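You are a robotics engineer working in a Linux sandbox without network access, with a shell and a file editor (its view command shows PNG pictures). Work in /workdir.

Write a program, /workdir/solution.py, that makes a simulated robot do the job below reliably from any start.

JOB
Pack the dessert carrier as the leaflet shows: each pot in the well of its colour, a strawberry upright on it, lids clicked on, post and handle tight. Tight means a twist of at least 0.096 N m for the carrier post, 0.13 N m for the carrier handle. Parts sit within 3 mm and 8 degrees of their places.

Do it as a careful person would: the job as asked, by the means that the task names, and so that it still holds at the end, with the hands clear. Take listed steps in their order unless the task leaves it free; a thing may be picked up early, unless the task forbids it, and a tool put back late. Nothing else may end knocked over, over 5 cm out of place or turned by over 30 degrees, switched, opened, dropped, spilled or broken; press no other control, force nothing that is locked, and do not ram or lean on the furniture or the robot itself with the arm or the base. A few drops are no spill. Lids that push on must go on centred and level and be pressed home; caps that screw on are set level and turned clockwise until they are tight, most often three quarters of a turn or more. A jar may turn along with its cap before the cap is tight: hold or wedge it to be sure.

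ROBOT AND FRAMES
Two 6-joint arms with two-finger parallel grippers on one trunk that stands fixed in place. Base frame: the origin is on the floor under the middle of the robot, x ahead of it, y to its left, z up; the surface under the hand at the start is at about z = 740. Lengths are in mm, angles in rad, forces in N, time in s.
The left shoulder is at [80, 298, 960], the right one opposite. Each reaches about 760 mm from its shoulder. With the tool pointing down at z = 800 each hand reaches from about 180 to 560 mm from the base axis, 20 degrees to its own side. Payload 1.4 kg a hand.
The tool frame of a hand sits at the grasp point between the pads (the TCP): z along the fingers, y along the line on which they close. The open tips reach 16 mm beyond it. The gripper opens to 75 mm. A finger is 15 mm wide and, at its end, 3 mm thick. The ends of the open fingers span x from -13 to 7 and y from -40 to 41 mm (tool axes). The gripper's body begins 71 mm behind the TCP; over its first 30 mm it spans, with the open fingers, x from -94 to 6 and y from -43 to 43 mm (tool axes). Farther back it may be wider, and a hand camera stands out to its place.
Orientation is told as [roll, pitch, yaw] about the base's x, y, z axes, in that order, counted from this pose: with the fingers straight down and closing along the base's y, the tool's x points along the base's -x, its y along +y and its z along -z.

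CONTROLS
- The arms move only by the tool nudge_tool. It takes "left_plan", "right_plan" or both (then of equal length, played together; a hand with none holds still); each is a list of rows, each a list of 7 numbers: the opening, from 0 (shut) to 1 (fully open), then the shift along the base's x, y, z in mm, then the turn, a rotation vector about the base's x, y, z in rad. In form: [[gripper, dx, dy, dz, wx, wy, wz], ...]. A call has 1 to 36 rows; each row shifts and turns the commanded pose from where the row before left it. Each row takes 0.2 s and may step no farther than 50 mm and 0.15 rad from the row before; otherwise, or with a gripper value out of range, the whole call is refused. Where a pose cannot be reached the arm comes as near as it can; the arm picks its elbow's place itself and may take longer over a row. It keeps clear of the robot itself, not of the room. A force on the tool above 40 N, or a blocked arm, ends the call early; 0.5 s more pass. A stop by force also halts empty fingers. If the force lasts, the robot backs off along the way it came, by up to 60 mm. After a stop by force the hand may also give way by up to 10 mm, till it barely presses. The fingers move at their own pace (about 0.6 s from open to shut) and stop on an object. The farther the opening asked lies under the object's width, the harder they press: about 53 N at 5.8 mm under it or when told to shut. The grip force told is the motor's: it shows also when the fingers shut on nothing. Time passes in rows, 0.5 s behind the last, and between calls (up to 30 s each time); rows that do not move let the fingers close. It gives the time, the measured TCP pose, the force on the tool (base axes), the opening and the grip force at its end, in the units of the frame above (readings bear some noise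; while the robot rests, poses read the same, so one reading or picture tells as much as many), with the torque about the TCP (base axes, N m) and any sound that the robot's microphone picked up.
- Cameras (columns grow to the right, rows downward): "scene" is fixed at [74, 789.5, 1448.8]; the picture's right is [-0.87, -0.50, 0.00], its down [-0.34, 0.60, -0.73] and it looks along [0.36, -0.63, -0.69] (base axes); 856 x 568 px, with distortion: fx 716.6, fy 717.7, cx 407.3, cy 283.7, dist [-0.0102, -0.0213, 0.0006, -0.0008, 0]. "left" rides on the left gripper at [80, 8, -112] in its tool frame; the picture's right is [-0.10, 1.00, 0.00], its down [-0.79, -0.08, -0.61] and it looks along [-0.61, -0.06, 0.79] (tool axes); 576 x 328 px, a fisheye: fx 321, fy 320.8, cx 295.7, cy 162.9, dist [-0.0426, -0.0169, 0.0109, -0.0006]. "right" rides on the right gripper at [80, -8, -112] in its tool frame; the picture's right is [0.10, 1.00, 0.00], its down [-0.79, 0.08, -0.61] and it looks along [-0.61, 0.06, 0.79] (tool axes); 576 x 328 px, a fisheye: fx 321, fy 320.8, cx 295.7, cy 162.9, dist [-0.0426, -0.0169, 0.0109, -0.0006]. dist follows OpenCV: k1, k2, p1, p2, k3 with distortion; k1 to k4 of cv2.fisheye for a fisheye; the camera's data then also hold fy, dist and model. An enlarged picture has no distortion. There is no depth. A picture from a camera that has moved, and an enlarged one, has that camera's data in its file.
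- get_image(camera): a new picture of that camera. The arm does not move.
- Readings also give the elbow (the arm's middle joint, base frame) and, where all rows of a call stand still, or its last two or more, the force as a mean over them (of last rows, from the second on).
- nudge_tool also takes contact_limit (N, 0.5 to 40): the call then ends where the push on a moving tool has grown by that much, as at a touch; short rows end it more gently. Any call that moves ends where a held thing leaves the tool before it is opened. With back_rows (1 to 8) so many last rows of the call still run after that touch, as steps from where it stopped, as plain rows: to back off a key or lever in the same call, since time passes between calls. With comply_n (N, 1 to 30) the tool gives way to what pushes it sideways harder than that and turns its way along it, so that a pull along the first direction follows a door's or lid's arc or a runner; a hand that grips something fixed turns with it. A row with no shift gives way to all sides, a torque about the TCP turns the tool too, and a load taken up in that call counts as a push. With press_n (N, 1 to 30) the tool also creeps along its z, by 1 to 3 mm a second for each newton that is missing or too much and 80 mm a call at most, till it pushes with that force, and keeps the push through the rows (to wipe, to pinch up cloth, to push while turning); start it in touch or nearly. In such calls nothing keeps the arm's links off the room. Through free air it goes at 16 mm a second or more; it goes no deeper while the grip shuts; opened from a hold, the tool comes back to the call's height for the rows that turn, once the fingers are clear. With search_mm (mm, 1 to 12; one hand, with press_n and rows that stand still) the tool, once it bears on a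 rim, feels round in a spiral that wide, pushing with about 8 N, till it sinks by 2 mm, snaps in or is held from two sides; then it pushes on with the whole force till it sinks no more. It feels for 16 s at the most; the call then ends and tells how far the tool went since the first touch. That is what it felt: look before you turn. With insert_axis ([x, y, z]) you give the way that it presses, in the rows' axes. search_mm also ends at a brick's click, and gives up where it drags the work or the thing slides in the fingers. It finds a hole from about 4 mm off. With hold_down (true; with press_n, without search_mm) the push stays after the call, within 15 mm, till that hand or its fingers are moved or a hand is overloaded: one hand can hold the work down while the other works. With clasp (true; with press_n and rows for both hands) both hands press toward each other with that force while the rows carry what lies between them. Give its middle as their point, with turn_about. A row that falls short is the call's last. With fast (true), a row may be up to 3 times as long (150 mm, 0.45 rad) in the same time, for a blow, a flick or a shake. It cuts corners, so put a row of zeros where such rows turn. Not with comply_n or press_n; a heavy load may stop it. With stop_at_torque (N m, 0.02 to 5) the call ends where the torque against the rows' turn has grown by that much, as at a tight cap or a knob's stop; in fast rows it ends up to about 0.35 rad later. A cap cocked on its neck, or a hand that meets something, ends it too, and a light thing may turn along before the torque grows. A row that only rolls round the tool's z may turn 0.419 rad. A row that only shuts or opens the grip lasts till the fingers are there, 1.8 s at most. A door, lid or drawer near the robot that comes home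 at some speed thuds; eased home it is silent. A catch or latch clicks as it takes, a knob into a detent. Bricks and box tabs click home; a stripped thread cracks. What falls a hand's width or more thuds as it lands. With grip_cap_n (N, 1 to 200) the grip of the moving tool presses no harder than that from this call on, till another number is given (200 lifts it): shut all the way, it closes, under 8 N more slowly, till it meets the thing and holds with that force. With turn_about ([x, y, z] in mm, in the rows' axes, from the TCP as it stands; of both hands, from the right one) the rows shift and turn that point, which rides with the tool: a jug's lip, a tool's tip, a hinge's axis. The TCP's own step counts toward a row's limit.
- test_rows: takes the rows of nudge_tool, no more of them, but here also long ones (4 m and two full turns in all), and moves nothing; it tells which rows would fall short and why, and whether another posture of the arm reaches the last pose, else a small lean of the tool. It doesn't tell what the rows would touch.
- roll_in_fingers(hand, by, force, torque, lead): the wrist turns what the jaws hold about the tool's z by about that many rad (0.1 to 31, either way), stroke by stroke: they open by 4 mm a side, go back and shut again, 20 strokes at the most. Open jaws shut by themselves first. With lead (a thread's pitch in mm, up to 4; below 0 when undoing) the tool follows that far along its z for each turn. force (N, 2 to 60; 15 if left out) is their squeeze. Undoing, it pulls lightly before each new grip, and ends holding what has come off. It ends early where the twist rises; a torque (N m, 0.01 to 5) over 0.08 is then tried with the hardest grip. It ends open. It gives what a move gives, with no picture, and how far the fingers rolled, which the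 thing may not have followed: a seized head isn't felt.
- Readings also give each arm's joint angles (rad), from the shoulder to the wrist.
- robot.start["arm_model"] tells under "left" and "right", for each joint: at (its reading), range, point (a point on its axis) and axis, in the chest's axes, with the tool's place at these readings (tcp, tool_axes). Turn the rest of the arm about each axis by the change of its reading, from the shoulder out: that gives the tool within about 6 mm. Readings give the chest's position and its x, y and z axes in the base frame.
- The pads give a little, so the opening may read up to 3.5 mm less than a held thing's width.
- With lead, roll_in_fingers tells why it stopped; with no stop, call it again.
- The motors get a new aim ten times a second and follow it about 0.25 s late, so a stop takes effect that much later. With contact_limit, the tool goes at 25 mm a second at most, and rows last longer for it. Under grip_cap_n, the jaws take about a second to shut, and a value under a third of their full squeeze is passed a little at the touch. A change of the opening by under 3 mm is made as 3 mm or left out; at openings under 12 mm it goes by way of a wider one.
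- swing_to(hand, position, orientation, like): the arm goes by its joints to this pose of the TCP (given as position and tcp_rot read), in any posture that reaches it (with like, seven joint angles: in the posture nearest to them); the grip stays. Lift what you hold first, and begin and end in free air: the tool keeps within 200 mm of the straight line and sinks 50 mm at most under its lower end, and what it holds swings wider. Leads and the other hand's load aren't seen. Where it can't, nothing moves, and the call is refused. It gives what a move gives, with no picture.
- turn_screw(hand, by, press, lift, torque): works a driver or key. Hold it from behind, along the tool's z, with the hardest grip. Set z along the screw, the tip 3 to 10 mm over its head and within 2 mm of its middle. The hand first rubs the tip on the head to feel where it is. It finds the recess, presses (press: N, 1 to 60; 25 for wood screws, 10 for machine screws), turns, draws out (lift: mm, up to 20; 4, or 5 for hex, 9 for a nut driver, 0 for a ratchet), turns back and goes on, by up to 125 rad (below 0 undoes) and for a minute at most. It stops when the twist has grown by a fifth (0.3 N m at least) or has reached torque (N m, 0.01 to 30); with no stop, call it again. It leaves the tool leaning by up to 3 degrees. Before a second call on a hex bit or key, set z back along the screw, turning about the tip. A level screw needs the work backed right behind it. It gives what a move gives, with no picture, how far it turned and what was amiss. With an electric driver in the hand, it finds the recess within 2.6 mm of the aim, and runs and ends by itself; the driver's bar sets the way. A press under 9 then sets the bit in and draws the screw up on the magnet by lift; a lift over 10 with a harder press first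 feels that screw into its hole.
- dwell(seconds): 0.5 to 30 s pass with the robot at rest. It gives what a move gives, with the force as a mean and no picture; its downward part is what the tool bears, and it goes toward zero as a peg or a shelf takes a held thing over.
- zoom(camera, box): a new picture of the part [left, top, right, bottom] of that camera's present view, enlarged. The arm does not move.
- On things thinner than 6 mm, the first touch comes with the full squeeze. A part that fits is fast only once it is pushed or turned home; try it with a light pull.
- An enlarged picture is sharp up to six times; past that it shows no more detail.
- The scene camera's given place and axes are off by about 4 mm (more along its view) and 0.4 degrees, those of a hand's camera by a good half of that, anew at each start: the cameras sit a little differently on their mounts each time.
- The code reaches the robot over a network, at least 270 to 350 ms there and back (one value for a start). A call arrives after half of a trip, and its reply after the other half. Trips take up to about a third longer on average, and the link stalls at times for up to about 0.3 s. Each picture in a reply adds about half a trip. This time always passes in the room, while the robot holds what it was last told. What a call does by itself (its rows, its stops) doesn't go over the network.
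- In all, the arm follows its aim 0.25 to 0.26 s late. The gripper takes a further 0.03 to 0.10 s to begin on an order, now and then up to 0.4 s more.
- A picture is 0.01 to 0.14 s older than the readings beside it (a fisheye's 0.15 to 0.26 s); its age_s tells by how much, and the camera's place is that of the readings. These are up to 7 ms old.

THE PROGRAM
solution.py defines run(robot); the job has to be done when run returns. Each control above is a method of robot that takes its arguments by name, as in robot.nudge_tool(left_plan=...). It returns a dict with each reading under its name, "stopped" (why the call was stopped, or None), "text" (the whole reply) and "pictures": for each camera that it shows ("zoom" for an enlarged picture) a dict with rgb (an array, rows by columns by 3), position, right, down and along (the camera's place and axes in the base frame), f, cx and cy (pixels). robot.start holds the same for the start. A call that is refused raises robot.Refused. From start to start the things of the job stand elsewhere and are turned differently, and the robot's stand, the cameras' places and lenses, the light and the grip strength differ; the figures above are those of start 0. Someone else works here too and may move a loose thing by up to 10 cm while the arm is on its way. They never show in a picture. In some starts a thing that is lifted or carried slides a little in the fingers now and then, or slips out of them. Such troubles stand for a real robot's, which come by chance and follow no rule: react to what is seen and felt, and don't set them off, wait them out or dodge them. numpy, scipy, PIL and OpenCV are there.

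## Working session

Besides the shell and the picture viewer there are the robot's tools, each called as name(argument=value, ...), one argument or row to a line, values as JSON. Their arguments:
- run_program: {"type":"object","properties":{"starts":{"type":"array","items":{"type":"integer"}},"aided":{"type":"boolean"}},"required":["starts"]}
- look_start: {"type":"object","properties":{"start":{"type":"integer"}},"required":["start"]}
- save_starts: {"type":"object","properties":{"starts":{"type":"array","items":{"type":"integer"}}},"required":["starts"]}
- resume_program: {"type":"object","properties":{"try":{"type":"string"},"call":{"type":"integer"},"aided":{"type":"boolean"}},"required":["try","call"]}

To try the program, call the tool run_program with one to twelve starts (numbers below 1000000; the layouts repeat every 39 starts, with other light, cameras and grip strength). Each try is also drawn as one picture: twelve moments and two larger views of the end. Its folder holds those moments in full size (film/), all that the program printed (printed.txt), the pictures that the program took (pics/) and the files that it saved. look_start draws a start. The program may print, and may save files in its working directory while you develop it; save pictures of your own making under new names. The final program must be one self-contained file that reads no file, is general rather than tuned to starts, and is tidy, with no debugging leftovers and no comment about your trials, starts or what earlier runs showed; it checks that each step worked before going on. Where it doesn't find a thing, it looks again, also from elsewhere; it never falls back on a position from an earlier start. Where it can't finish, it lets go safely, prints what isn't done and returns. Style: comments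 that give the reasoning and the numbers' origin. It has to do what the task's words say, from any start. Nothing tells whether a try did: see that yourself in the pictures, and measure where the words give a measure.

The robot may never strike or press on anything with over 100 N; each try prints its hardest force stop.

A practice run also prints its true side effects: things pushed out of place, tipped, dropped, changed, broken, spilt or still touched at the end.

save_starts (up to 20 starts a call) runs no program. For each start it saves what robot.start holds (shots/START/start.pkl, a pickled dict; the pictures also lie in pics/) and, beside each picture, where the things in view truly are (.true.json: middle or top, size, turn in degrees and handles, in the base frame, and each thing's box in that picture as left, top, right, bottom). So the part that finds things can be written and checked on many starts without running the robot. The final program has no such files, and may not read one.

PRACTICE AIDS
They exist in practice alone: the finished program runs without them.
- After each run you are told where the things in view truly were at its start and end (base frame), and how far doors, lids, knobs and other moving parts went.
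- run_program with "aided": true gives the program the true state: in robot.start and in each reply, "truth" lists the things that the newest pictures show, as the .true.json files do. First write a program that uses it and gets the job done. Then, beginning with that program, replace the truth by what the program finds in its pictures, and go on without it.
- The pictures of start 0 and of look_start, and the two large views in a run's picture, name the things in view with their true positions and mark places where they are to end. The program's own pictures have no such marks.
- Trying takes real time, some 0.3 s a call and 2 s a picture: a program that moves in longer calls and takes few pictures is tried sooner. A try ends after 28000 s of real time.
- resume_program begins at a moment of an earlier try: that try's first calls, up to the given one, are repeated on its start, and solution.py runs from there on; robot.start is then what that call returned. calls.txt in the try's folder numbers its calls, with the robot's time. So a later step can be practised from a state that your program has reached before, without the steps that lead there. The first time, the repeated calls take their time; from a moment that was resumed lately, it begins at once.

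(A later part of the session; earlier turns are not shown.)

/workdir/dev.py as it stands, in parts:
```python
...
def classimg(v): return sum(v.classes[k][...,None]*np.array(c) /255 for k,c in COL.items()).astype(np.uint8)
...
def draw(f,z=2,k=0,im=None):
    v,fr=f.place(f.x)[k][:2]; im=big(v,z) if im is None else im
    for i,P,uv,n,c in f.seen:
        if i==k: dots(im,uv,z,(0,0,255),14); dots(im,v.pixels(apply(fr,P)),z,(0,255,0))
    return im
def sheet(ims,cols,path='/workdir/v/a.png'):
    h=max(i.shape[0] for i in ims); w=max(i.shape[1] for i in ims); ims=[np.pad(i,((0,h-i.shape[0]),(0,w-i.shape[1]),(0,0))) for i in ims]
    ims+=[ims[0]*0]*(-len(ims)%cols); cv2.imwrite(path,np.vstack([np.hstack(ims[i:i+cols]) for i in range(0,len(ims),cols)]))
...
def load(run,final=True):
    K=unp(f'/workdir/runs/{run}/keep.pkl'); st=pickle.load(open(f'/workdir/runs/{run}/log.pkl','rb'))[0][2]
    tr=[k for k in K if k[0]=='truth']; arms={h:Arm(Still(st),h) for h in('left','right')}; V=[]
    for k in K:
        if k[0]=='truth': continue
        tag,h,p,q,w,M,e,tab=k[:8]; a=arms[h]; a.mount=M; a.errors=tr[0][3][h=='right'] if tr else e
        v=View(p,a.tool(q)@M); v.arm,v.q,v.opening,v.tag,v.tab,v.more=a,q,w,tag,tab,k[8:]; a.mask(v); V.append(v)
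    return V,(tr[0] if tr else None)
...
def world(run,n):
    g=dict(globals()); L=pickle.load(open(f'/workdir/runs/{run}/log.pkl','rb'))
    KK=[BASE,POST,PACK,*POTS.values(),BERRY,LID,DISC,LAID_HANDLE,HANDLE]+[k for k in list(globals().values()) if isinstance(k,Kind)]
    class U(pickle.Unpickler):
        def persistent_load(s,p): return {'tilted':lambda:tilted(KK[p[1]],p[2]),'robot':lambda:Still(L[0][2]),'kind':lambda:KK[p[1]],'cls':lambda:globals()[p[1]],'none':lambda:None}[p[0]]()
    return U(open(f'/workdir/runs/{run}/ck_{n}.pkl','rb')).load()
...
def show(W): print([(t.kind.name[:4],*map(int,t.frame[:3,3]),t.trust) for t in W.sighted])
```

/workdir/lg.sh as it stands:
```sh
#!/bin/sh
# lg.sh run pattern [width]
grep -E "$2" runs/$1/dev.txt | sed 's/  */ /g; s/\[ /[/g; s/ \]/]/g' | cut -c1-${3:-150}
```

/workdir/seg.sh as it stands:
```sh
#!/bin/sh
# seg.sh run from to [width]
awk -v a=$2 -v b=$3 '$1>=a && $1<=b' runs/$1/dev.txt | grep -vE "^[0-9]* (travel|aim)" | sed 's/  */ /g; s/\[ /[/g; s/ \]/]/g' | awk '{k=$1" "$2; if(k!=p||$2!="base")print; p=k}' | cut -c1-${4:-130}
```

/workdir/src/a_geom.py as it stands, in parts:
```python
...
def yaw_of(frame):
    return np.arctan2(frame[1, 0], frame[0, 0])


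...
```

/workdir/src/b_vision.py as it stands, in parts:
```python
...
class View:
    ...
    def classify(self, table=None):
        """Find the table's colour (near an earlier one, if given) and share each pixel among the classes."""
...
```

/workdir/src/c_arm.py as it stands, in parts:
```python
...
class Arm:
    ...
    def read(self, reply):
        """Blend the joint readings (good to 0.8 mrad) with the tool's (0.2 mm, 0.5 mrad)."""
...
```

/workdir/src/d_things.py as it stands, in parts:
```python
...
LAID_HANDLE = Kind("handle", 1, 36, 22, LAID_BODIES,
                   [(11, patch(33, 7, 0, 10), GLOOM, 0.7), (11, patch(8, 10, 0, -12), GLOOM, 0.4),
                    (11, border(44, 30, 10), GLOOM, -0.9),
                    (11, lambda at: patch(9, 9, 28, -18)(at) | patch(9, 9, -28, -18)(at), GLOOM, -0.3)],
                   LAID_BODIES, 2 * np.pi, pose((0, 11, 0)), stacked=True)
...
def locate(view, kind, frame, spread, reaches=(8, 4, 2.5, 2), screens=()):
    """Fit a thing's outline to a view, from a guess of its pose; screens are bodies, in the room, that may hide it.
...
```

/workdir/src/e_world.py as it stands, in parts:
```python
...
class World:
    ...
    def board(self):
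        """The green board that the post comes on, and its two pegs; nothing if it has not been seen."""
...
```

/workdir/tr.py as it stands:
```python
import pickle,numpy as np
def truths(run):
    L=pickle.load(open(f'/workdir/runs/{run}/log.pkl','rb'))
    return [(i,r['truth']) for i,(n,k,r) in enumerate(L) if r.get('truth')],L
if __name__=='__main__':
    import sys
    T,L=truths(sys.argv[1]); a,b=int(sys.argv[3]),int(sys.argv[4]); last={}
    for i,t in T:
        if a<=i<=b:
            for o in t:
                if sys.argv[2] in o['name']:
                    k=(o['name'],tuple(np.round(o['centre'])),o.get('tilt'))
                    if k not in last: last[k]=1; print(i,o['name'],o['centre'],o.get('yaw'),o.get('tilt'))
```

run_program(
  starts=[21,5,195,208,34,236,240,243,250,256],
  aided=true,
)

```text
start 21: the program ran to its end; ended at 8166 s after 3510 calls; force stops 0; side effects: none; picture: runs/038_start21/film.png
truly, at the start (base frame, mm): carrier base middle [466.0, 91.0, 754.0], turned 3.0 degrees; strawberry fluff pot middle [503.0, 384.0, 770.0], turned -93.0 degrees; small strawberry middle [245.0, 557.0, 755.0], turned 123.0 degrees; lemon fluff pot middle [403.0, 302.0, 770.0], turned 154.0 degrees; small strawberry middle [372.0, 227.0, 755.0], turned -91.0 degrees; chocolate fluff pot middle [222.0, 165.0, 770.0], turned -170.0 degrees; small strawberry middle [599.0, 405.0, 755.0], turned -177.0 degrees; blueberry fluff pot middle [523.0, 518.0, 770.0], turned 74.0 degrees; small strawberry middle [402.0, 441.0, 755.0], turned 62.0 degrees; cool pack middle [367.0, 584.0, 774.0], turned 141.0 degrees; keeper disc middle [505.0, -154.0, 749.0], turned -92.0 degrees; dome lid middle [285.0, -70.0, 759.0],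 turned -95.0 degrees; dome lid middle [321.0, -191.0, 759.0], turned -87.0 degrees; dome lid middle [544.0, -325.0, 759.0], turned 162.0 degrees; dome lid middle [282.0, 40.0, 759.0], turned -133.0 degrees; carrier post middle [246.0, -297.0, 808.0], turned -88.0 degrees
truly, at the end (base frame, mm): carrier base middle [428.0, 30.0, 754.0], turned 3.0 degrees; strawberry fluff pot middle [383.0, -20.0, 785.0], turned -60.0 degrees; small strawberry middle [382.0, -20.0, 822.0], turned 111.0 degrees; lemon fluff pot middle [477.0, -15.0, 785.0], turned 138.0 degrees; small strawberry middle [478.0, -15.0, 822.0], turned -73.0 degrees; chocolate fluff pot middle [472.0, 80.0, 785.0], turned -77.0 degrees; small strawberry middle [471.0, 80.0, 822.0], turned 78.0 degrees; blueberry fluff pot middle [378.0, 74.0, 785.0], turned 7.0 degrees; small strawberry middle [379.0, 73.0, 822.0], turned -12.0 degrees; cool pack middle [427.0, 30.0, 789.0], turned 64.0 degrees; keeper disc middle [427.0, 29.0, 855.0], turned -59.0 degrees; dome lid middle [378.0, 74.0, 826.0], turned -75.0 degrees; dome lid middle [477.0, -15.0, 826.0], turned -13.0 degrees; dome lid middle [383.0, -20.0, 826.0], turned -154.0 degrees; dome lid middle [472.0, 80.0, 826.0], turned -120.0 degrees; carrier post middle [428.0, 30.0, 816.0], turned -25.0 degrees
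T 1176 the handle could not be picked up
T 1784 the handle could not be picked up
T 2360 the handle could not be picked up
T 2936 the handle could not be picked up
T 3510 the handle could not be picked up
Stopped because the handle could not be picked up. Not done: put the handle on; tighten the handle; draw the hands back.
real 6541 cpu 604 calls 3511 MB 406

start 5: the program ran to its end; ended at 2145 s after 947 calls; force stops 0; side effects: none; picture: runs/038_start5/film.png
truly, at the start (base frame, mm): carrier base middle [443.0, 56.0, 754.0], turned -149.0 degrees; strawberry fluff pot middle [251.0, 124.0, 770.0], turned -115.0 degrees; small strawberry middle [483.0, 381.0, 755.0], turned 88.0 degrees; lemon fluff pot middle [365.0, 304.0, 770.0], turned -156.0 degrees; small strawberry middle [182.0, 99.0, 755.0], turned -2.0 degrees; chocolate fluff pot middle [638.0, 262.0, 770.0], turned 120.0 degrees; small strawberry middle [378.0, 395.0, 755.0], turned 27.0 degrees; blueberry fluff pot middle [297.0, 549.0, 770.0], turned -140.0 degrees; small strawberry middle [299.0, 314.0, 750.0], turned -93.0 degrees; cool pack middle [482.0, 453.0, 774.0], turned -54.0 degrees; keeper disc middle [471.0, -181.0, 749.0], turned -96.0 degrees; dome lid middle [347.0, -418.0, 759.0], turned -135.0 degrees; dome lid middle [213.0, -234.0, 759.0], turned -94.0 degrees; dome lid middle [242.0, 34.0, 759.0], turned 176.0 degrees; dome lid middle [253.0, -139.0, 759.0], turned -108.0 degrees; carrier post middle [244.0, -324.0, 808.0], turned -90.0 degrees
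truly, at the end (base frame, mm): carrier base middle [443.0, 56.0, 754.0], turned -149.0 degrees; lemon fluff pot middle [379.0, 73.0, 785.0], turned -176.0 degrees; small strawberry middle [428.0, -7.0, 822.0], turned -146.0 degrees; chocolate fluff pot middle [427.0, -8.0, 785.0], turned 163.0 degrees; blueberry fluff pot middle [507.0, 39.0, 785.0], turned 120.0 degrees; small strawberry middle [380.0, 71.0, 822.0], turned -178.0 degrees; cool pack middle [442.0, 55.0, 789.0], turned -103.0 degrees; keeper disc middle [442.0, 56.0, 855.0], turned -66.0 degrees; dome lid middle [507.0, 39.0, 826.0], turned -84.0 degrees; dome lid middle [427.0, -8.0, 826.0], turned 177.0 degrees; dome lid middle [459.0, 121.0, 826.0], turned -173.0 degrees; dome lid middle [379.0, 73.0, 826.0], turned -60.0 degrees; carrier handle middle [443.0, 56.0, 886.0], turned 180.0 degrees; fruit slate middle [222.0, 333.0, 743.0], turned -89.0 degrees; drying board middle [314.0, -323.0, 750.0], turned -90.0 degrees
The carrier is packed.
real 2560 cpu 125 calls 948 MB 270

start 195: the program ran to its end; ended at 910 s after 393 calls; force stops 0; side effects: fc pot0 is still touched; picture: runs/038_start195/film.png
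truly, at the start (base frame, mm): carrier base middle [488.0, 64.0, 754.0], turned -92.0 degrees; strawberry fluff pot middle [663.0, 312.0, 770.0], turned -180.0 degrees; small strawberry middle [439.0, 270.0, 755.0], turned -127.0 degrees; lemon fluff pot middle [571.0, 352.0, 770.0], turned -135.0 degrees; small strawberry middle [432.0, 215.0, 755.0], turned -5.0 degrees; chocolate fluff pot middle [645.0, 6.0, 770.0], turned 83.0 degrees; small strawberry middle [565.0, 448.0, 755.0], turned -69.0 degrees; blueberry fluff pot middle [357.0, 500.0, 770.0], turned -40.0 degrees; small strawberry middle [318.0, 46.0, 755.0], turned -50.0 degrees; cool pack middle [485.0, 478.0, 774.0], turned 92.0 degrees; keeper disc middle [699.0, -265.0, 749.0], turned -178.0 degrees; dome lid middle [324.0, -103.0, 759.0], turned -53.0 degrees; dome lid middle [561.0, -159.0, 759.0], turned -169.0 degrees; dome lid middle [437.0, -160.0, 759.0], turned 138.0 degrees; dome lid middle [329.0, -231.0, 759.0], turned -142.0 degrees; carrier post middle [338.0, -329.0, 808.0], turned -96.0 degrees
truly, at the end (base frame, mm): carrier base middle [440.0, 31.0, 754.0], turned -91.0 degrees; strawberry fluff pot middle [266.0, 410.0, 1004.0], turned 79.0 degrees; small strawberry middle [439.0, 270.0, 755.0], turned -127.0 degrees; lemon fluff pot middle [392.0, -15.0, 785.0], turned -105.0 degrees; small strawberry middle [432.0, 215.0, 755.0], turned -5.0 degrees; chocolate fluff pot middle [645.0, 6.0, 770.0], turned 83.0 degrees; small strawberry middle [565.0, 448.0, 755.0], turned -69.0 degrees; blueberry fluff pot middle [357.0, 500.0, 770.0], turned -40.0 degrees; small strawberry middle [318.0, 46.0, 755.0], turned -50.0 degrees; cool pack middle [439.0, 31.0, 789.0], turned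 41.0 degrees; keeper disc middle [699.0, -265.0, 749.0], turned -178.0 degrees; dome lid middle [324.0, -103.0, 759.0], turned -53.0 degrees; dome lid middle [561.0, -159.0, 759.0], turned -169.0 degrees; dome lid middle [437.0, -160.0, 759.0], turned 138.0 degrees; dome lid middle [329.0, -231.0, 759.0], turned -142.0 degrees; carrier post middle [440.0, 31.0, 816.0], turned 15.0 degrees
T 287 the left arm did not get to its goal
T 363 there is no room to put the pink pot down
T 364 there is no room to put the pink pot down
T 394 there is no room to put the pink pot down
T 394 there is no room to put the pink pot down
The hands could not be drawn back: there is no room to put the pink pot down.
Stopped because there is no room to put the pink pot down. Not done: put the pink pot in its well; put the purple pot in its well; put the brown pot in its well; put a strawberry on the yellow pot; put a strawberry on the pink pot; put a strawberry on the purple pot; put a strawberry on the brown pot; click a lid onto the yellow pot; click a lid onto the pink pot; click a lid onto the purple pot; click a lid onto the brown pot; put the keeper disc on; put the handle on; tighten the handle; draw the hands back.
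real 927 cpu 77 calls 394 MB 287

start 208: the program ran to its end; ended at 2354 s after 1022 calls; force stops 0; side effects: none; picture: runs/038_start208/film.png
truly, at the start (base frame, mm): carrier base middle [493.0, 71.0, 754.0], turned -86.0 degrees; strawberry fluff pot middle [394.0, 274.0, 770.0], turned -129.0 degrees; small strawberry middle [339.0, 132.0, 755.0], turned -58.0 degrees; lemon fluff pot middle [407.0, 396.0, 770.0], turned -103.0 degrees; small strawberry middle [274.0, 118.0, 755.0], turned -78.0 degrees; chocolate fluff pot middle [635.0, 265.0, 770.0], turned 24.0 degrees; small strawberry middle [329.0, 539.0, 755.0], turned 136.0 degrees; blueberry fluff pot middle [534.0, 384.0, 770.0], turned 10.0 degrees; small strawberry middle [360.0, -1.0, 755.0], turned -167.0 degrees; cool pack middle [487.0, 253.0, 774.0], turned 144.0 degrees; keeper disc middle [550.0, -178.0, 749.0], turned -98.0 degrees; dome lid middle [347.0, -93.0, 759.0], turned -78.0 degrees; dome lid middle [281.0, -189.0, 759.0], turned -37.0 degrees; dome lid middle [272.0, 40.0, 759.0], turned 38.0 degrees; dome lid middle [403.0, -200.0, 759.0], turned 101.0 degrees; carrier post middle [365.0, -373.0, 808.0], turned -79.0 degrees
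truly, at the end (base frame, mm): carrier base middle [406.0, 60.0, 754.0], turned -87.0 degrees; strawberry fluff pot middle [356.0, 104.0, 785.0], turned -166.0 degrees; lemon fluff pot middle [361.0, 9.0, 785.0], turned -80.0 degrees; small strawberry middle [456.0, 16.0, 822.0], turned -124.0 degrees; chocolate fluff pot middle [455.0, 16.0, 785.0], turned -2.0 degrees; small strawberry middle [363.0, 9.0, 822.0], turned 141.0 degrees; cool pack middle [406.0, 60.0, 789.0], turned 117.0 degrees; keeper disc middle [406.0, 59.0, 855.0], turned -54.0 degrees; dome lid middle [356.0, 104.0, 826.0], turned -64.0 degrees; dome lid middle [455.0, 16.0, 826.0], turned -17.0 degrees; dome lid middle [361.0, 9.0, 826.0], turned 123.0 degrees; carrier handle middle [406.0, 60.0, 886.0], turned 18.0 degrees; fruit slate middle [294.0, 325.0, 743.0], turned -90.0 degrees; drying board middle [433.0, -360.0, 750.0], turned -80.0 degrees
T 626 the lid does not click on
T 643 the lid does not click on
The carrier is packed.
real 2754 cpu 129 calls 1023 MB 310

start 34: the program ran to its end; ended at 2025 s after 903 calls; force stops 0; side effects: none; picture: runs/038_start34/film.png
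truly, at the start (base frame, mm): carrier base middle [451.0, -24.0, 754.0], turned -88.0 degrees; strawberry fluff pot middle [485.0, 182.0, 770.0], turned 34.0 degrees; small strawberry middle [445.0, 444.0, 755.0], turned -154.0 degrees; lemon fluff pot middle [665.0, 252.0, 770.0], turned -74.0 degrees; small strawberry middle [239.0, 310.0, 761.0], turned 150.0 degrees; chocolate fluff pot middle [516.0, 297.0, 770.0], turned 73.0 degrees; small strawberry middle [387.0, 405.0, 755.0], turned 104.0 degrees; blueberry fluff pot middle [601.0, 15.0, 770.0], turned 176.0 degrees; small strawberry middle [394.0, 133.0, 755.0], turned -45.0 degrees; cool pack middle [305.0, 468.0, 774.0], turned 130.0 degrees; keeper disc middle [527.0, -253.0, 749.0], turned -93.0 degrees; dome lid middle [268.0, -42.0, 759.0], turned 132.0 degrees; dome lid middle [286.0, -263.0, 759.0], turned -26.0 degrees; dome lid middle [391.0, -182.0, 759.0], turned -88.0 degrees; dome lid middle [385.0, -286.0, 759.0], turned -92.0 degrees; carrier post middle [416.0, -438.0, 808.0], turned -74.0 degrees
truly, at the end (base frame, mm): carrier base middle [402.0, -2.0, 754.0], turned -88.0 degrees; strawberry fluff pot middle [353.0, 44.0, 785.0], turned 15.0 degrees; small strawberry middle [357.0, -50.0, 822.0], turned 167.0 degrees; lemon fluff pot middle [355.0, -51.0, 785.0], turned -61.0 degrees; small strawberry middle [450.0, -48.0, 822.0], turned 70.0 degrees; chocolate fluff pot middle [450.0, -48.0, 785.0], turned 55.0 degrees; small strawberry middle [353.0, 43.0, 822.0], turned 53.0 degrees; blueberry fluff pot middle [447.0, 47.0, 785.0], turned 87.0 degrees; small strawberry middle [446.0, 46.0, 822.0], turned -118.0 degrees; cool pack middle [401.0, -2.0, 789.0], turned 52.0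 degrees; keeper disc middle [401.0, -1.0, 855.0], turned -53.0 degrees; dome lid middle [450.0, -48.0, 826.0], turned 93.0 degrees; dome lid middle [447.0, 47.0, 826.0], turned -82.0 degrees; dome lid middle [353.0, 44.0, 826.0], turned -125.0 degrees; dome lid middle [355.0, -51.0, 826.0], turned -51.0 degrees; carrier handle middle [402.0, -2.0, 886.0], turned 84.0 degrees
The carrier is packed.
real 2367 cpu 103 calls 904 MB 274

start 236: the program ran to its end; ended at 2089 s after 905 calls; force stops 0; side effects: none; picture: runs/038_start236/film.png
truly, at the start (base frame, mm): carrier base middle [466.0, -43.0, 754.0], turned -87.0 degrees; strawberry fluff pot middle [619.0, -35.0, 770.0], turned 166.0 degrees; small strawberry middle [630.0, 261.0, 755.0], turned 112.0 degrees; lemon fluff pot middle [481.0, 231.0, 770.0], turned -100.0 degrees; small strawberry middle [315.0, 45.0, 755.0], turned -132.0 degrees; chocolate fluff pot middle [471.0, 122.0, 770.0], turned 20.0 degrees; small strawberry middle [511.0, 346.0, 755.0], turned -56.0 degrees; blueberry fluff pot middle [460.0, 420.0, 770.0], turned -91.0 degrees; small strawberry middle [297.0, -89.0, 755.0], turned -156.0 degrees; cool pack middle [611.0, 172.0, 774.0], turned -132.0 degrees; keeper disc middle [588.0, -255.0, 749.0], turned -91.0 degrees; dome lid middle [328.0, -236.0, 759.0], turned 174.0 degrees; dome lid middle [382.0, -541.0, 759.0], turned -159.0 degrees; dome lid middle [639.0, -119.0, 759.0], turned 0.0 degrees; dome lid middle [450.0, -322.0, 759.0], turned -73.0 degrees; carrier post middle [344.0, -420.0, 808.0], turned -90.0 degrees
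truly, at the end (base frame, mm): carrier base middle [439.0, -32.0, 754.0], turned -87.0 degrees; strawberry fluff pot middle [388.0, 12.0, 785.0], turned 120.0 degrees; small strawberry middle [482.0, 16.0, 822.0], turned 21.0 degrees; lemon fluff pot middle [394.0, -82.0, 785.0], turned 172.0 degrees; small strawberry middle [488.0, -76.0, 822.0], turned 149.0 degrees; chocolate fluff pot middle [488.0, -77.0, 785.0], turned 84.0 degrees; small strawberry middle [388.0, 12.0, 822.0], turned -103.0 degrees; blueberry fluff pot middle [482.0, 17.0, 785.0], turned -100.0 degrees; small strawberry middle [395.0, -82.0, 822.0], turned 155.0 degrees; cool pack middle [438.0, -32.0, 789.0], turned -169.0 degrees; keeper disc middle [438.0, -32.0, 855.0], turned -58.0 degrees; dome lid middle [388.0, 12.0, 826.0], turned 148.0 degrees; dome lid middle [394.0, -82.0, 826.0], turned -75.0 degrees; dome lid middle [488.0, -77.0, 826.0], turned 84.0 degrees; dome lid middle [482.0, 17.0, 826.0], turned -71.0 degrees; carrier handle middle [439.0, -32.0, 886.0], turned -107.0 degrees
The carrier is packed.
real 2442 cpu 103 calls 906 MB 271

start 240: the program ran to its end; ended at 1761 s after 790 calls; force stops 0; side effects: none; picture: runs/038_start240/film.png
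truly, at the start (base frame, mm): carrier base middle [477.0, 65.0, 754.0], turned -123.0 degrees; strawberry fluff pot middle [377.0, 295.0, 770.0], turned 27.0 degrees; small strawberry middle [396.0, 419.0, 755.0], turned 132.0 degrees; lemon fluff pot middle [291.0, 491.0, 770.0], turned 99.0 degrees; small strawberry middle [291.0, 183.0, 755.0], turned 1.0 degrees; chocolate fluff pot middle [603.0, 390.0, 770.0], turned -80.0 degrees; small strawberry middle [277.0, 122.0, 755.0], turned -86.0 degrees; blueberry fluff pot middle [497.0, 513.0, 770.0], turned -109.0 degrees; small strawberry middle [259.0, 415.0, 761.0], turned -7.0 degrees; cool pack middle [546.0, 270.0, 774.0], turned -29.0 degrees; keeper disc middle [543.0, -188.0, 749.0], turned -89.0 degrees; dome lid middle [284.0, -124.0, 759.0], turned -122.0 degrees; dome lid middle [289.0, -226.0, 759.0], turned -160.0 degrees; dome lid middle [289.0, -18.0, 759.0], turned -104.0 degrees; dome lid middle [387.0, -132.0, 759.0], turned -32.0 degrees; carrier post middle [372.0, -330.0, 808.0], turned -91.0 degrees
truly, at the end (base frame, mm): carrier base middle [392.0, 77.0, 754.0], turned -124.0 degrees; strawberry fluff pot middle [379.0, 142.0, 785.0], turned -38.0 degrees; lemon fluff pot middle [326.0, 64.0, 785.0], turned 45.0 degrees; small strawberry middle [458.0, 89.0, 822.0], turned -150.0 degrees; chocolate fluff pot middle [405.0, 12.0, 785.0], turned -144.0 degrees; small strawberry middle [406.0, 10.0, 822.0], turned -125.0 degrees; blueberry fluff pot middle [457.0, 90.0, 785.0], turned -163.0 degrees; small strawberry middle [325.0, 63.0, 822.0], turned -101.0 degrees; cool pack middle [392.0, 77.0, 789.0], turned -63.0 degrees; keeper disc middle [392.0, 76.0, 855.0], turned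 -55.0 degrees; dome lid middle [379.0, 142.0, 826.0], turned -126.0 degrees; dome lid middle [405.0, 12.0, 826.0], turned -124.0 degrees; dome lid middle [457.0, 90.0, 826.0], turned -138.0 degrees; dome lid middle [326.0, 64.0, 826.0], turned -37.0 degrees; carrier handle middle [392.0, 77.0, 886.0], turned -153.0 degrees; fruit slate middle [271.0, 332.0, 743.0], turned -91.0 degrees
The carrier is packed.
real 2131 cpu 95 calls 791 MB 272

start 243: the program ran to its end; ended at 2334 s after 1019 calls; force stops 0; side effects: none; picture: runs/038_start243/film.png
truly, at the start (base frame, mm): carrier base middle [410.0, -34.0, 754.0], turned -93.0 degrees; strawberry fluff pot middle [559.0, 314.0, 770.0], turned -58.0 degrees; small strawberry middle [572.0, 199.0, 755.0], turned 103.0 degrees; lemon fluff pot middle [412.0, 286.0, 770.0], turned -98.0 degrees; small strawberry middle [267.0, 46.0, 755.0], turned 15.0 degrees; chocolate fluff pot middle [581.0, 18.0, 770.0], turned -57.0 degrees; small strawberry middle [517.0, 229.0, 755.0], turned -72.0 degrees; blueberry fluff pot middle [431.0, 171.0, 770.0], turned 113.0 degrees; small strawberry middle [230.0, 244.0, 755.0], turned -111.0 degrees; cool pack middle [418.0, 378.0, 774.0], turned -96.0 degrees; keeper disc middle [541.0, -260.0, 749.0], turned -89.0 degrees; dome lid middle [251.0, -215.0, 759.0], turned -32.0 degrees; dome lid middle [390.0, -264.0, 759.0], turned 125.0 degrees; dome lid middle [265.0, -333.0, 759.0], turned -31.0 degrees; dome lid middle [592.0, -95.0, 759.0], turned -9.0 degrees; carrier post middle [356.0, -434.0, 808.0], turned -104.0 degrees
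truly, at the end (base frame, mm): carrier base middle [410.0, -34.0, 754.0], turned -93.0 degrees; strawberry fluff pot middle [364.0, 15.0, 785.0], turned -135.0 degrees; small strawberry middle [456.0, -83.0, 822.0], turned 75.0 degrees; lemon fluff pot middle [360.0, -79.0, 785.0], turned -61.0 degrees; small strawberry middle [360.0, -78.0, 822.0], turned -4.0 degrees; chocolate fluff pot middle [455.0, -83.0, 785.0], turned -111.0 degrees; small strawberry middle [365.0, 14.0, 822.0], turned -113.0 degrees; blueberry fluff pot middle [460.0, 11.0, 785.0], turned 3.0 degrees; small strawberry middle [459.0, 10.0, 822.0], turned -171.0 degrees; cool pack middle [409.0, -34.0, 789.0], turned -159.0 degrees; keeper disc middle [409.0, -34.0, 855.0], turned -54.0 degrees; dome lid middle [364.0, 15.0, 826.0], turned 6.0 degrees; dome lid middle [360.0, -79.0, 826.0], turned 153.0 degrees; dome lid middle [460.0, 11.0, 826.0], turned 57.0 degrees; dome lid middle [455.0, -83.0, 826.0], turned 67.0 degrees; carrier handle middle [410.0, -34.0, 886.0], turned 78.0 degrees
T 240 the left arm did not get to its goal
T 305 the left arm did not get to its goal
T 668 the right arm did not get to its goal
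The carrier is packed.
real 2725 cpu 156 calls 1020 MB 328

start 250: the program ran to its end; ended at 2420 s after 1118 calls; force stops 0; side effects: none; picture: runs/038_start250/film.png
truly, at the start (base frame, mm): carrier base middle [483.0, 80.0, 754.0], turned -87.0 degrees; strawberry fluff pot middle [583.0, 428.0, 770.0], turned 60.0 degrees; small strawberry middle [330.0, 80.0, 755.0], turned 142.0 degrees; lemon fluff pot middle [470.0, 479.0, 770.0], turned -85.0 degrees; small strawberry middle [466.0, 244.0, 755.0], turned -129.0 degrees; chocolate fluff pot middle [535.0, 243.0, 770.0], turned -80.0 degrees; small strawberry middle [547.0, 357.0, 755.0], turned 64.0 degrees; blueberry fluff pot middle [340.0, 543.0, 770.0], turned -97.0 degrees; small strawberry middle [343.0, 188.0, 755.0], turned 60.0 degrees; cool pack middle [663.0, 424.0, 774.0], turned -178.0 degrees; keeper disc middle [578.0, -122.0, 749.0], turned -87.0 degrees; dome lid middle [311.0, -9.0, 759.0], turned -57.0 degrees; dome lid middle [589.0, -264.0, 759.0], turned 177.0 degrees; dome lid middle [409.0, -398.0, 759.0], turned -105.0 degrees; dome lid middle [430.0, -158.0, 759.0], turned -63.0 degrees; carrier post middle [344.0, -270.0, 808.0], turned -90.0 degrees
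truly, at the end (base frame, mm): carrier base middle [460.0, 56.0, 754.0], turned -87.0 degrees; strawberry fluff pot middle [410.0, 102.0, 785.0], turned 13.0 degrees; small strawberry middle [511.0, 9.0, 822.0], turned -167.0 degrees; lemon fluff pot middle [415.0, 7.0, 785.0], turned -62.0 degrees; small strawberry middle [416.0, 8.0, 822.0], turned -74.0 degrees; chocolate fluff pot middle [510.0, 11.0, 785.0], turned -156.0 degrees; small strawberry middle [411.0, 101.0, 822.0], turned 23.0 degrees; cool pack middle [459.0, 57.0, 789.0], turned 114.0 degrees; keeper disc middle [460.0, 56.0, 855.0], turned -63.0 degrees; dome lid middle [410.0, 102.0, 826.0], turned -24.0 degrees; dome lid middle [510.0, 11.0, 826.0], turned 177.0 degrees; dome lid middle [415.0, 7.0, 826.0], turned -39.0 degrees; carrier handle middle [460.0, 56.0, 886.0], turned -172.0 degrees; fruit slate middle [344.0, 375.0, 743.0], turned -90.0 degrees; drying board middle [413.0, -270.0, 750.0], turned -90.0 degrees
T 330 the left arm did not get to its goal
T 681 the right arm did not get to its goal
T 726 the right arm did not get to its goal
The carrier is packed.
real 2909 cpu 153 calls 1119 MB 334

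start 256: the program ran to its end; ended at 2297 s after 1036 calls; force stops 0; side effects: none; picture: runs/038_start256/film.png
truly, at the start (base frame, mm): carrier base middle [443.0, -50.0, 754.0], turned -118.0 degrees; strawberry fluff pot middle [645.0, 329.0, 770.0], turned -9.0 degrees; small strawberry middle [458.0, 327.0, 755.0], turned 119.0 degrees; lemon fluff pot middle [606.0, 141.0, 770.0], turned -11.0 degrees; small strawberry middle [341.0, 379.0, 755.0], turned 100.0 degrees; chocolate fluff pot middle [462.0, 182.0, 770.0], turned -96.0 degrees; small strawberry middle [415.0, 112.0, 755.0], turned -21.0 degrees; blueberry fluff pot middle [545.0, 284.0, 770.0], turned 150.0 degrees; small strawberry middle [281.0, -109.0, 755.0], turned -171.0 degrees; cool pack middle [585.0, 419.0, 774.0], turned -168.0 degrees; keeper disc middle [584.0, -275.0, 749.0], turned -90.0 degrees; dome lid middle [344.0, -230.0, 759.0], turned -90.0 degrees; dome lid middle [351.0, -313.0, 759.0], turned -86.0 degrees; dome lid middle [445.0, -237.0, 759.0], turned -79.0 degrees; dome lid middle [436.0, -322.0, 759.0], turned -90.0 degrees; carrier post middle [363.0, -461.0, 808.0], turned -71.0 degrees
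truly, at the end (base frame, mm): carrier base middle [443.0, -50.0, 754.0], turned -118.0 degrees; strawberry fluff pot middle [423.0, 13.0, 785.0], turned -67.0 degrees; small strawberry middle [381.0, -71.0, 822.0], turned 125.0 degrees; lemon fluff pot middle [380.0, -70.0, 785.0], turned 1.0 degrees; small strawberry middle [423.0, 12.0, 822.0], turned -143.0 degrees; chocolate fluff pot middle [463.0, -114.0, 785.0], turned -134.0 degrees; small strawberry middle [464.0, -113.0, 822.0], turned 11.0 degrees; cool pack middle [443.0, -51.0, 789.0], turned 134.0 degrees; keeper disc middle [443.0, -51.0, 855.0], turned -58.0 degrees; dome lid middle [463.0, -114.0, 826.0], turned -24.0 degrees; dome lid middle [380.0, -70.0, 826.0], turned -67.0 degrees; dome lid middle [423.0, 13.0, 826.0], turned -116.0 degrees; carrier handle middle [443.0, -50.0, 886.0], turned 83.0 degrees; drying board middle [430.0, -438.0, 750.0], turned -72.0 degrees; fruit slate middle [344.0, 225.0, 743.0], turned -90.0 degrees
T 371 the left arm did not get to its goal
The carrier is packed.
real 2677 cpu 131 calls 1037 MB 302
```

```bash
cd /workdir; for r in 195 243 250 256 208 5 34 236 240; do echo == $r; ./lg.sh 038_start$r 'STOPPED|TROUBLE|SHORT|ASTRAY' 130 | grep -v 'torque grew' | grep -v 'in row [0-9]* (\(left\|right\)[a-z ]*): the torque'; done 2>&1 | head -70; python3 t_d5.py 038 | tail -12
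```

```text
== 195
284 STOPPED nudge_tool stopped in row 5 (left hand): the held thing left the tool; the commanded pose is now the measured one
286 TROUBLE the left arm did not get to its goal
362 TROUBLE there is no room to put the pink pot down
363 TROUBLE there is no room to put the pink pot down
393 TROUBLE there is no room to put the pink pot down
393 TROUBLE there is no room to put the pink pot down
== 243
237 STOPPED nudge_tool stopped in row 5 (left hand): the held thing left the tool; the commanded pose is now the measured one
239 TROUBLE the left arm did not get to its goal
302 STOPPED nudge_tool stopped in row 6 (left hand): the held thing left the tool; the commanded pose is now the measured one
304 TROUBLE the left arm did not get to its goal
665 STOPPED nudge_tool stopped in row 7 (right hand): the held thing left the tool; the commanded pose is now the measured one
667 TROUBLE the right arm did not get to its goal
== 250
327 STOPPED nudge_tool stopped in row 7 (left hand): the held thing left the tool; the commanded pose is now the measured one
329 TROUBLE the left arm did not get to its goal
678 STOPPED nudge_tool stopped in row 7 (right hand): the held thing left the tool; the commanded pose is now the measured one
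680 TROUBLE the right arm did not get to its goal
723 STOPPED nudge_tool stopped in row 5 (right hand): the held thing left the tool; the commanded pose is now the measured one
725 TROUBLE the right arm did not get to its goal
== 256
368 STOPPED nudge_tool stopped in row 19 (left hand): the held thing left the tool; the commanded pose is now the measured one
370 TROUBLE the left arm did not get to its goal
== 208
625 TROUBLE the lid does not click on
642 TROUBLE the lid does not click on
== 5
== 34
== 236
== 240
36 mean [-0.6 -0.3  0.0  0.0 -0.5 -0.2  0.0  0.0 -0.5 -0.2  0.0  0.0 -0.1 -0.0 -0.0 -0.1] 
sd [ 0.8  0.8  0.0  0.2  0.7  0.8  0.0  0.0  0.7  0.8  0.0  0.0  0.4  0.4  0.6  0.6]
cen err [ 0.6  0.3] [ 0.8  0.8] chk err [ 0.5  0.1] [ 0.6  0.6] move [ 0.1  0.1] [ 0.4  0.5]
```

```bash
cd /workdir && ./seg.sh 038_start195 278 300 170 | grep -v '^[0-9]* base\|cal '; ./seg.sh 038_start195 340 365 170
```

```text
278 near 0.58 35 [0.09 1.54 1.33 -0.01 -0.01 -0.]
282 grip pink pot 52.8 16.3 0.6 [-1.05 0.41 -1. -0.22 0.33 0.01]
283 put -0.5 31
284 STOPPED nudge_tool stopped in row 5 (left hand): the held thing left the tool; the commanded pose is now the measured one
286 TROUBLE the left arm did not get to its goal
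344 stray pink pot 0.58 [720. 364. 775.]
344 stray pink pot 0.41 [740. 560. 775.]
344 stray pink pot 0.2 [760. 320. 748.]
344 stray pink pot 0.16 [764. 408. 748.]
344 anyway pink pot [720. 364. 775.] (np.float64(0.8), 144, array([0.72, 0.69, -0.01]), array([710.08, 355.53, 740.]), np.float64(78.0), np.int64(-99))
350 stray pink pot 0.43 [732. 368. 775.]
350 stray pink pot 0.42 [740. 556. 775.]
350 stray pink pot 0.18 [760. 316. 748.]
350 stray pink pot 0.05 [744. 476. 775.]
350 anyway pink pot [732. 368. 775.] (np.float64(0.82), 148, array([0.7 , 0.71, 0.01]), array([709.17, 355.18, 743.57]), np.float64(79.0), np.int64(-99))
350 plan pink pot [709.17 355.18 743.57] 35.1 0 1.08 0
352 unspotted 0.75 45
352 hover pink pot [3.34 2.43 0.33 -0.01 0.01 0.96]
354 near 0.65 39 [-0.54 1.73 0.26 -0.01 -0. -0.15]
360 grip pink pot 53.5 16.3 0.8 [0.14 -0.1 0.73 -0.29 -0.2 -0.28]
362 held pink pot 0.35 14 [-0. 0.2 0.32 0.03 -0.17 0.03] 0
362 righted 25 [1. 0. 0.02]
362 place pink pot 100.0 59 False
362 TROUBLE there is no room to put the pink pot down
363 place pink pot 100.0 59 False
363 TROUBLE there is no room to put the pink pot down
```

```bash
cd /workdir && ./seg.sh 038_start208 606 690 170 | grep -v '^[0-9]* \(aim\|travel\|cal\)'| cut -c1-150 | head -70
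```

```text
607 held lid 0.77 67 [-0.58 -0.17 0.74 0.11 -0.16 -0.05] 0
607 base 0.6 157 [1.16 1.22 0.26 0.04 -0.25 -0.2] [0.49 0.72 0.5 0.29 0.31 0.41]
616 dip [0. 0.] [1.09 0.71 4.93 -0.06 0.14 -0.08] [-1.08 -0.88 2.89]
617 lower [1.45 0.97 4.13 -0.05 0.13 -0.08] [0.72 -0.13 5.63]
620 press 6 [1.23 1.05 3.27 -0.02 0.19 -0.14] [0.32 0.13 8.08] 50.7 False
621 press 9 [0.89 0.86 2.26 -0.09 0.31 -0.26] [-1.3 -1.09 9.81] 50.7 False
622 press 12 [0.97 0.89 1.64 -0.14 0.38 -0.41] [-0.21 -1.4 12.98] 50.7 False
623 press 15 [0.47 0.8 0.68 -0.18 0.57 -0.65] [1.16 -0.05 17.01] 50.7 False
624 press 18 [-1.96 -0.21 -2.24 -0.5 1.32 -0.98] [-0.49 -0.75 19.32] 50.7 False
625 press 22 [-2.57 -0.17 -5.98 -0.64 1.7 -0.98] [0.22 -0.57 22.26] 50.7 False
625 TROUBLE the lid does not click on
626 put -0.3 33
628 held lid 0.52 45 [-4.36 0.27 7.58 -0.09 -8.96 0.03] 7
628 base 0.6 165 [-0.17 0.31 0.24 0.19 -0.29 0.41] [0.51 0.63 0.52 0.3 0.32 0.39]
637 dip [0. 0.] [-3.93 -3.64 -0.02 -1.06 1.48 0.03] [-1.06 -0.96 1.64]
638 lower [-0.33 -0.7 -0.06 -0.4 0.67 0.01] [1.65 0.61 3.07]
641 press 6 [0.64 -0.21 -3.13 -0.34 0.5 -0.04] [-0.11 -0.6 5.12] 50.7 False
642 press 9 [-0.43 -1.79 -6.87 -0.78 0.81 0.01] [-2.07 -1.42 8.26] 50.7 False
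642 TROUBLE the lid does not click on
643 place lid 0.4 1 [380. -96.]
645 held lid 0.4 35 [-2.97 0.19 4.44 -0.06 -7.68 0.] 4
648 dip [0. 0.] [-0.43 -0.48 -4.44 -0.3 0.52 -0.1] [-0.38 -0.43 0.75]
681 base 0.0 0 [0. 0. 0. 0. 0. 0.] [4. 4. 3. 0.46 0.46 1.72]
681 plan lid [380.45 -96.3 740.01] 0.0 0 0.26 6
684 hover lid [9.1 -1.98 1.19 -0.03 -0.02 -0.]
686 near 0.96 91 [-2. -0.17 0.16 -0. -0. 0.]
```

```bash
cd /workdir && ./lg.sh 038_start21 'CKPT' 80 | tail -3; python3 - <<'E'
import re
L=open('/workdir/runs/038_start21/dev.txt').read().split('\n')
on=False;n=0
for l in L:
    if 'CKPT put the keeper' in l: on=True
    if on and not re.match(r'\d+ (aim|travel|cal|base|pinch|dip)',l):
        print(re.sub(r' +',' ',l)[:150]); n+=1
        if n>45: break
E
```

```text
570 CKPT click a lid onto the brown pot None
596 CKPT put the keeper disc on None
3509 CKPT put the handle on None
596 CKPT put the keeper disc on None
1175 TROUBLE the handle could not be picked up
1783 TROUBLE the handle could not be picked up
1886 plan handle [ 172.07 -231.26 739.99] 5.3 1 -0.33 1
1888 unspotted 0.32 20
2359 TROUBLE the handle could not be picked up
2462 plan handle [ 172.12 -231.08 740.01] 5.5 1 -0.33 1
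2464 unspotted 0.3 19
2935 TROUBLE the handle could not be picked up
3509 TROUBLE the handle could not be picked up
3509 CKPT put the handle on None
```

```bash
cd /workdir && cat > t_f1.py <<'E'
import re,glob,sys,numpy as np
np.set_printoptions(precision=1,suppress=True,linewidth=200)
vec=lambda l:[np.array(x.split(),float) for x in re.findall(r'\[([^\]]*)\]',l)]
R=[]
for f in sum((sorted(glob.glob(f'runs/{p}_*/dev.txt')) for p in sys.argv[1:]),[]):
    L=open(f).read().split('\n')
    for i,l in enumerate(L):
        if re.match(r'\d+ press 6',l):
            lo=next(x for x in L[i::-1] if ' lower ' in x); j=i
            while ' dip ' not in L[j]: j-=1
            k=i; P=[]
            while re.match(r'\d+ (press|SOUND)',L[k]):
                if 'press' in L[k]: P.append((int(L[k].split()[2]),vec(L[k])[0][2],L[k].endswith('True')))
                k+=1
            R.append((vec(lo)[0][2],vec(L[j])[1][2],vec(L[j])[1][:2],vec(L[j])[0],vec(lo)[1][2],P[0][1],P[-1],f.split('/')[1],l.split()[0]))
R.sort(key=lambda r:-r[0])
print(len(R),'lower pct',np.percentile([r[0] for r in R],[5,25,50,75,95]),'dip pct',np.percentile([r[1] for r in R],[5,25,50,75,95]))
for r in R[:8]+[r for r in R[8:] if not r[6][2]]: print(*r)
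print(np.unique([r[6][0] for r in R],return_counts=True))
E
python3 t_f1.py 029 030 031 038
```

```text
98 lower pct [-0.7 -0.   0.8  1.7  2.7] dip pct [-0.   1.   1.8  2.6  4.6]
4.13 4.93 [1.1 0.7] [0. 0.] 5.63 3.27 (22, np.float64(-5.98), False) 038_start208 620
3.37 3.89 [-3.8 -1.4] [-1.7  1. ] 5.48 2.46 (22, np.float64(-3.74), True) 038_start240 473
3.3 4.61 [-0.9 -0.3] [0. 0.] 7.29 2.21 (12, np.float64(-2.21), True) 030_start18 638
2.85 2.85 [-1.2 -1.3] [0. 0.] 3.37 1.73 (15, np.float64(-4.05), True) 031_start14 589
2.77 4.58 [-1.5 -1.1] [0. 0.] 5.91 0.66 (9, np.float64(-1.05), True) 038_start243 595
2.65 2.72 [-0.9  1.9] [0. 0.] 6.4 2.51 (12, np.float64(1.72), True) 031_start212 1027
2.64 3.31 [-0.6  0.1] [1.7 1. ] 4.27 -0.29 (12, np.float64(-1.54), True) 038_start243 629
2.55 2.79 [-0.5 -0.5] [0. 0.] 7.29 2.34 (12, np.float64(0.8), True) 030_start18 613
-0.06 -0.02 [-3.9 -3.6] [0. 0.] 3.07 -3.13 (9, np.float64(-6.87), False) 038_start208 641
(array([ 9, 12, 15, 22]), array([ 8, 79,  9,  2]))
```

```bash
cd /workdir && ./lg.sh 038_start21 '.' 110 | awk '$1>=596 && $1<=1175' | grep -v ' base ' | awk '{print $2}' | sort | uniq -c;  ./lg.sh 038_start21 'world|CKPT find|CKPT acc|CKPT clear' 900 | cut -c1-700; cat > t_f2.py <<'E'
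exec(open('dev.py').read())
W=world('038_start21',596); W.arms[0].partner,W.arms[1].partner=W.arms[::-1]; show(W); print(W.board()[0].points.min(0),W.board()[0].points.max(0))
V,tr=load('038_start21'); v=[v for v in V if 'hover handle' in v.tag][0]; v.classify(v.tab); print(v.frame[:3,3],v.more[0][:3,3],yaw_of(v.more[0]))
f=locate(v,LAID_HANDLE,v.more[0],(6,1.5,0.005,0.1))
b=cv2.imread(sorted(glob.glob('runs/038_start21/film/*.png'))[-1])
sheet([draw(f,1.5 and 2)[:, :],cv2.resize(classimg(v),None,fx=1,fy=1,interpolation=0)],2)
E
python3 t_f2.py
```

```text
      1 CHECK
      1 CKPT
      1 TROUBLE
    301 travel
48 world [('cool', 363, 585, 739, 2.5), ('yell', 401, 303, 739, 2.5), ('pink', 501, 385, 739, 2.5), ('stra', 399, 443, 740, 2.5), ('stra', 239, 559, 740, 2.5), ('stra', 368, 227, 740, 2.5), ('stra', 594, 406, 740, 2.5), ('purp', 521, 519, 739, 2.0), ('stra', 707, 515, 740, 1.0), ('lid', 281, -71, 739, 2.5), ('keep', 503, -155, 740, 2.5), ('brow', 217, 166, 739, 2.5), ('lid', 278, 39, 740, 2.5), ('hand', 173, -232, 740, 2.5), ('post', 241, -297, 747, 2.0), ('lid', 541, -327, 740, 2.5), ('lid', 317, -192, 739, 2.5), ('yell', 389, 260, 739, 1.0)] [463.47 91.13]
48 CKPT find the parts None
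48 CKPT account for all of them None
64 CKPT clear the ground round the base None
[('stra', 707, 515, 740, 1.0), ('hand', 173, -231, 740, 1.5), ('yell', 389, 260, 739, 1.0)]
[ 211.5  -330.26  740.  ] [ 413.14 -255.33  748.  ]
[ 185.76 -237.37  958.68] [ 172.07 -231.26  739.99] 3.1237485384287207
```

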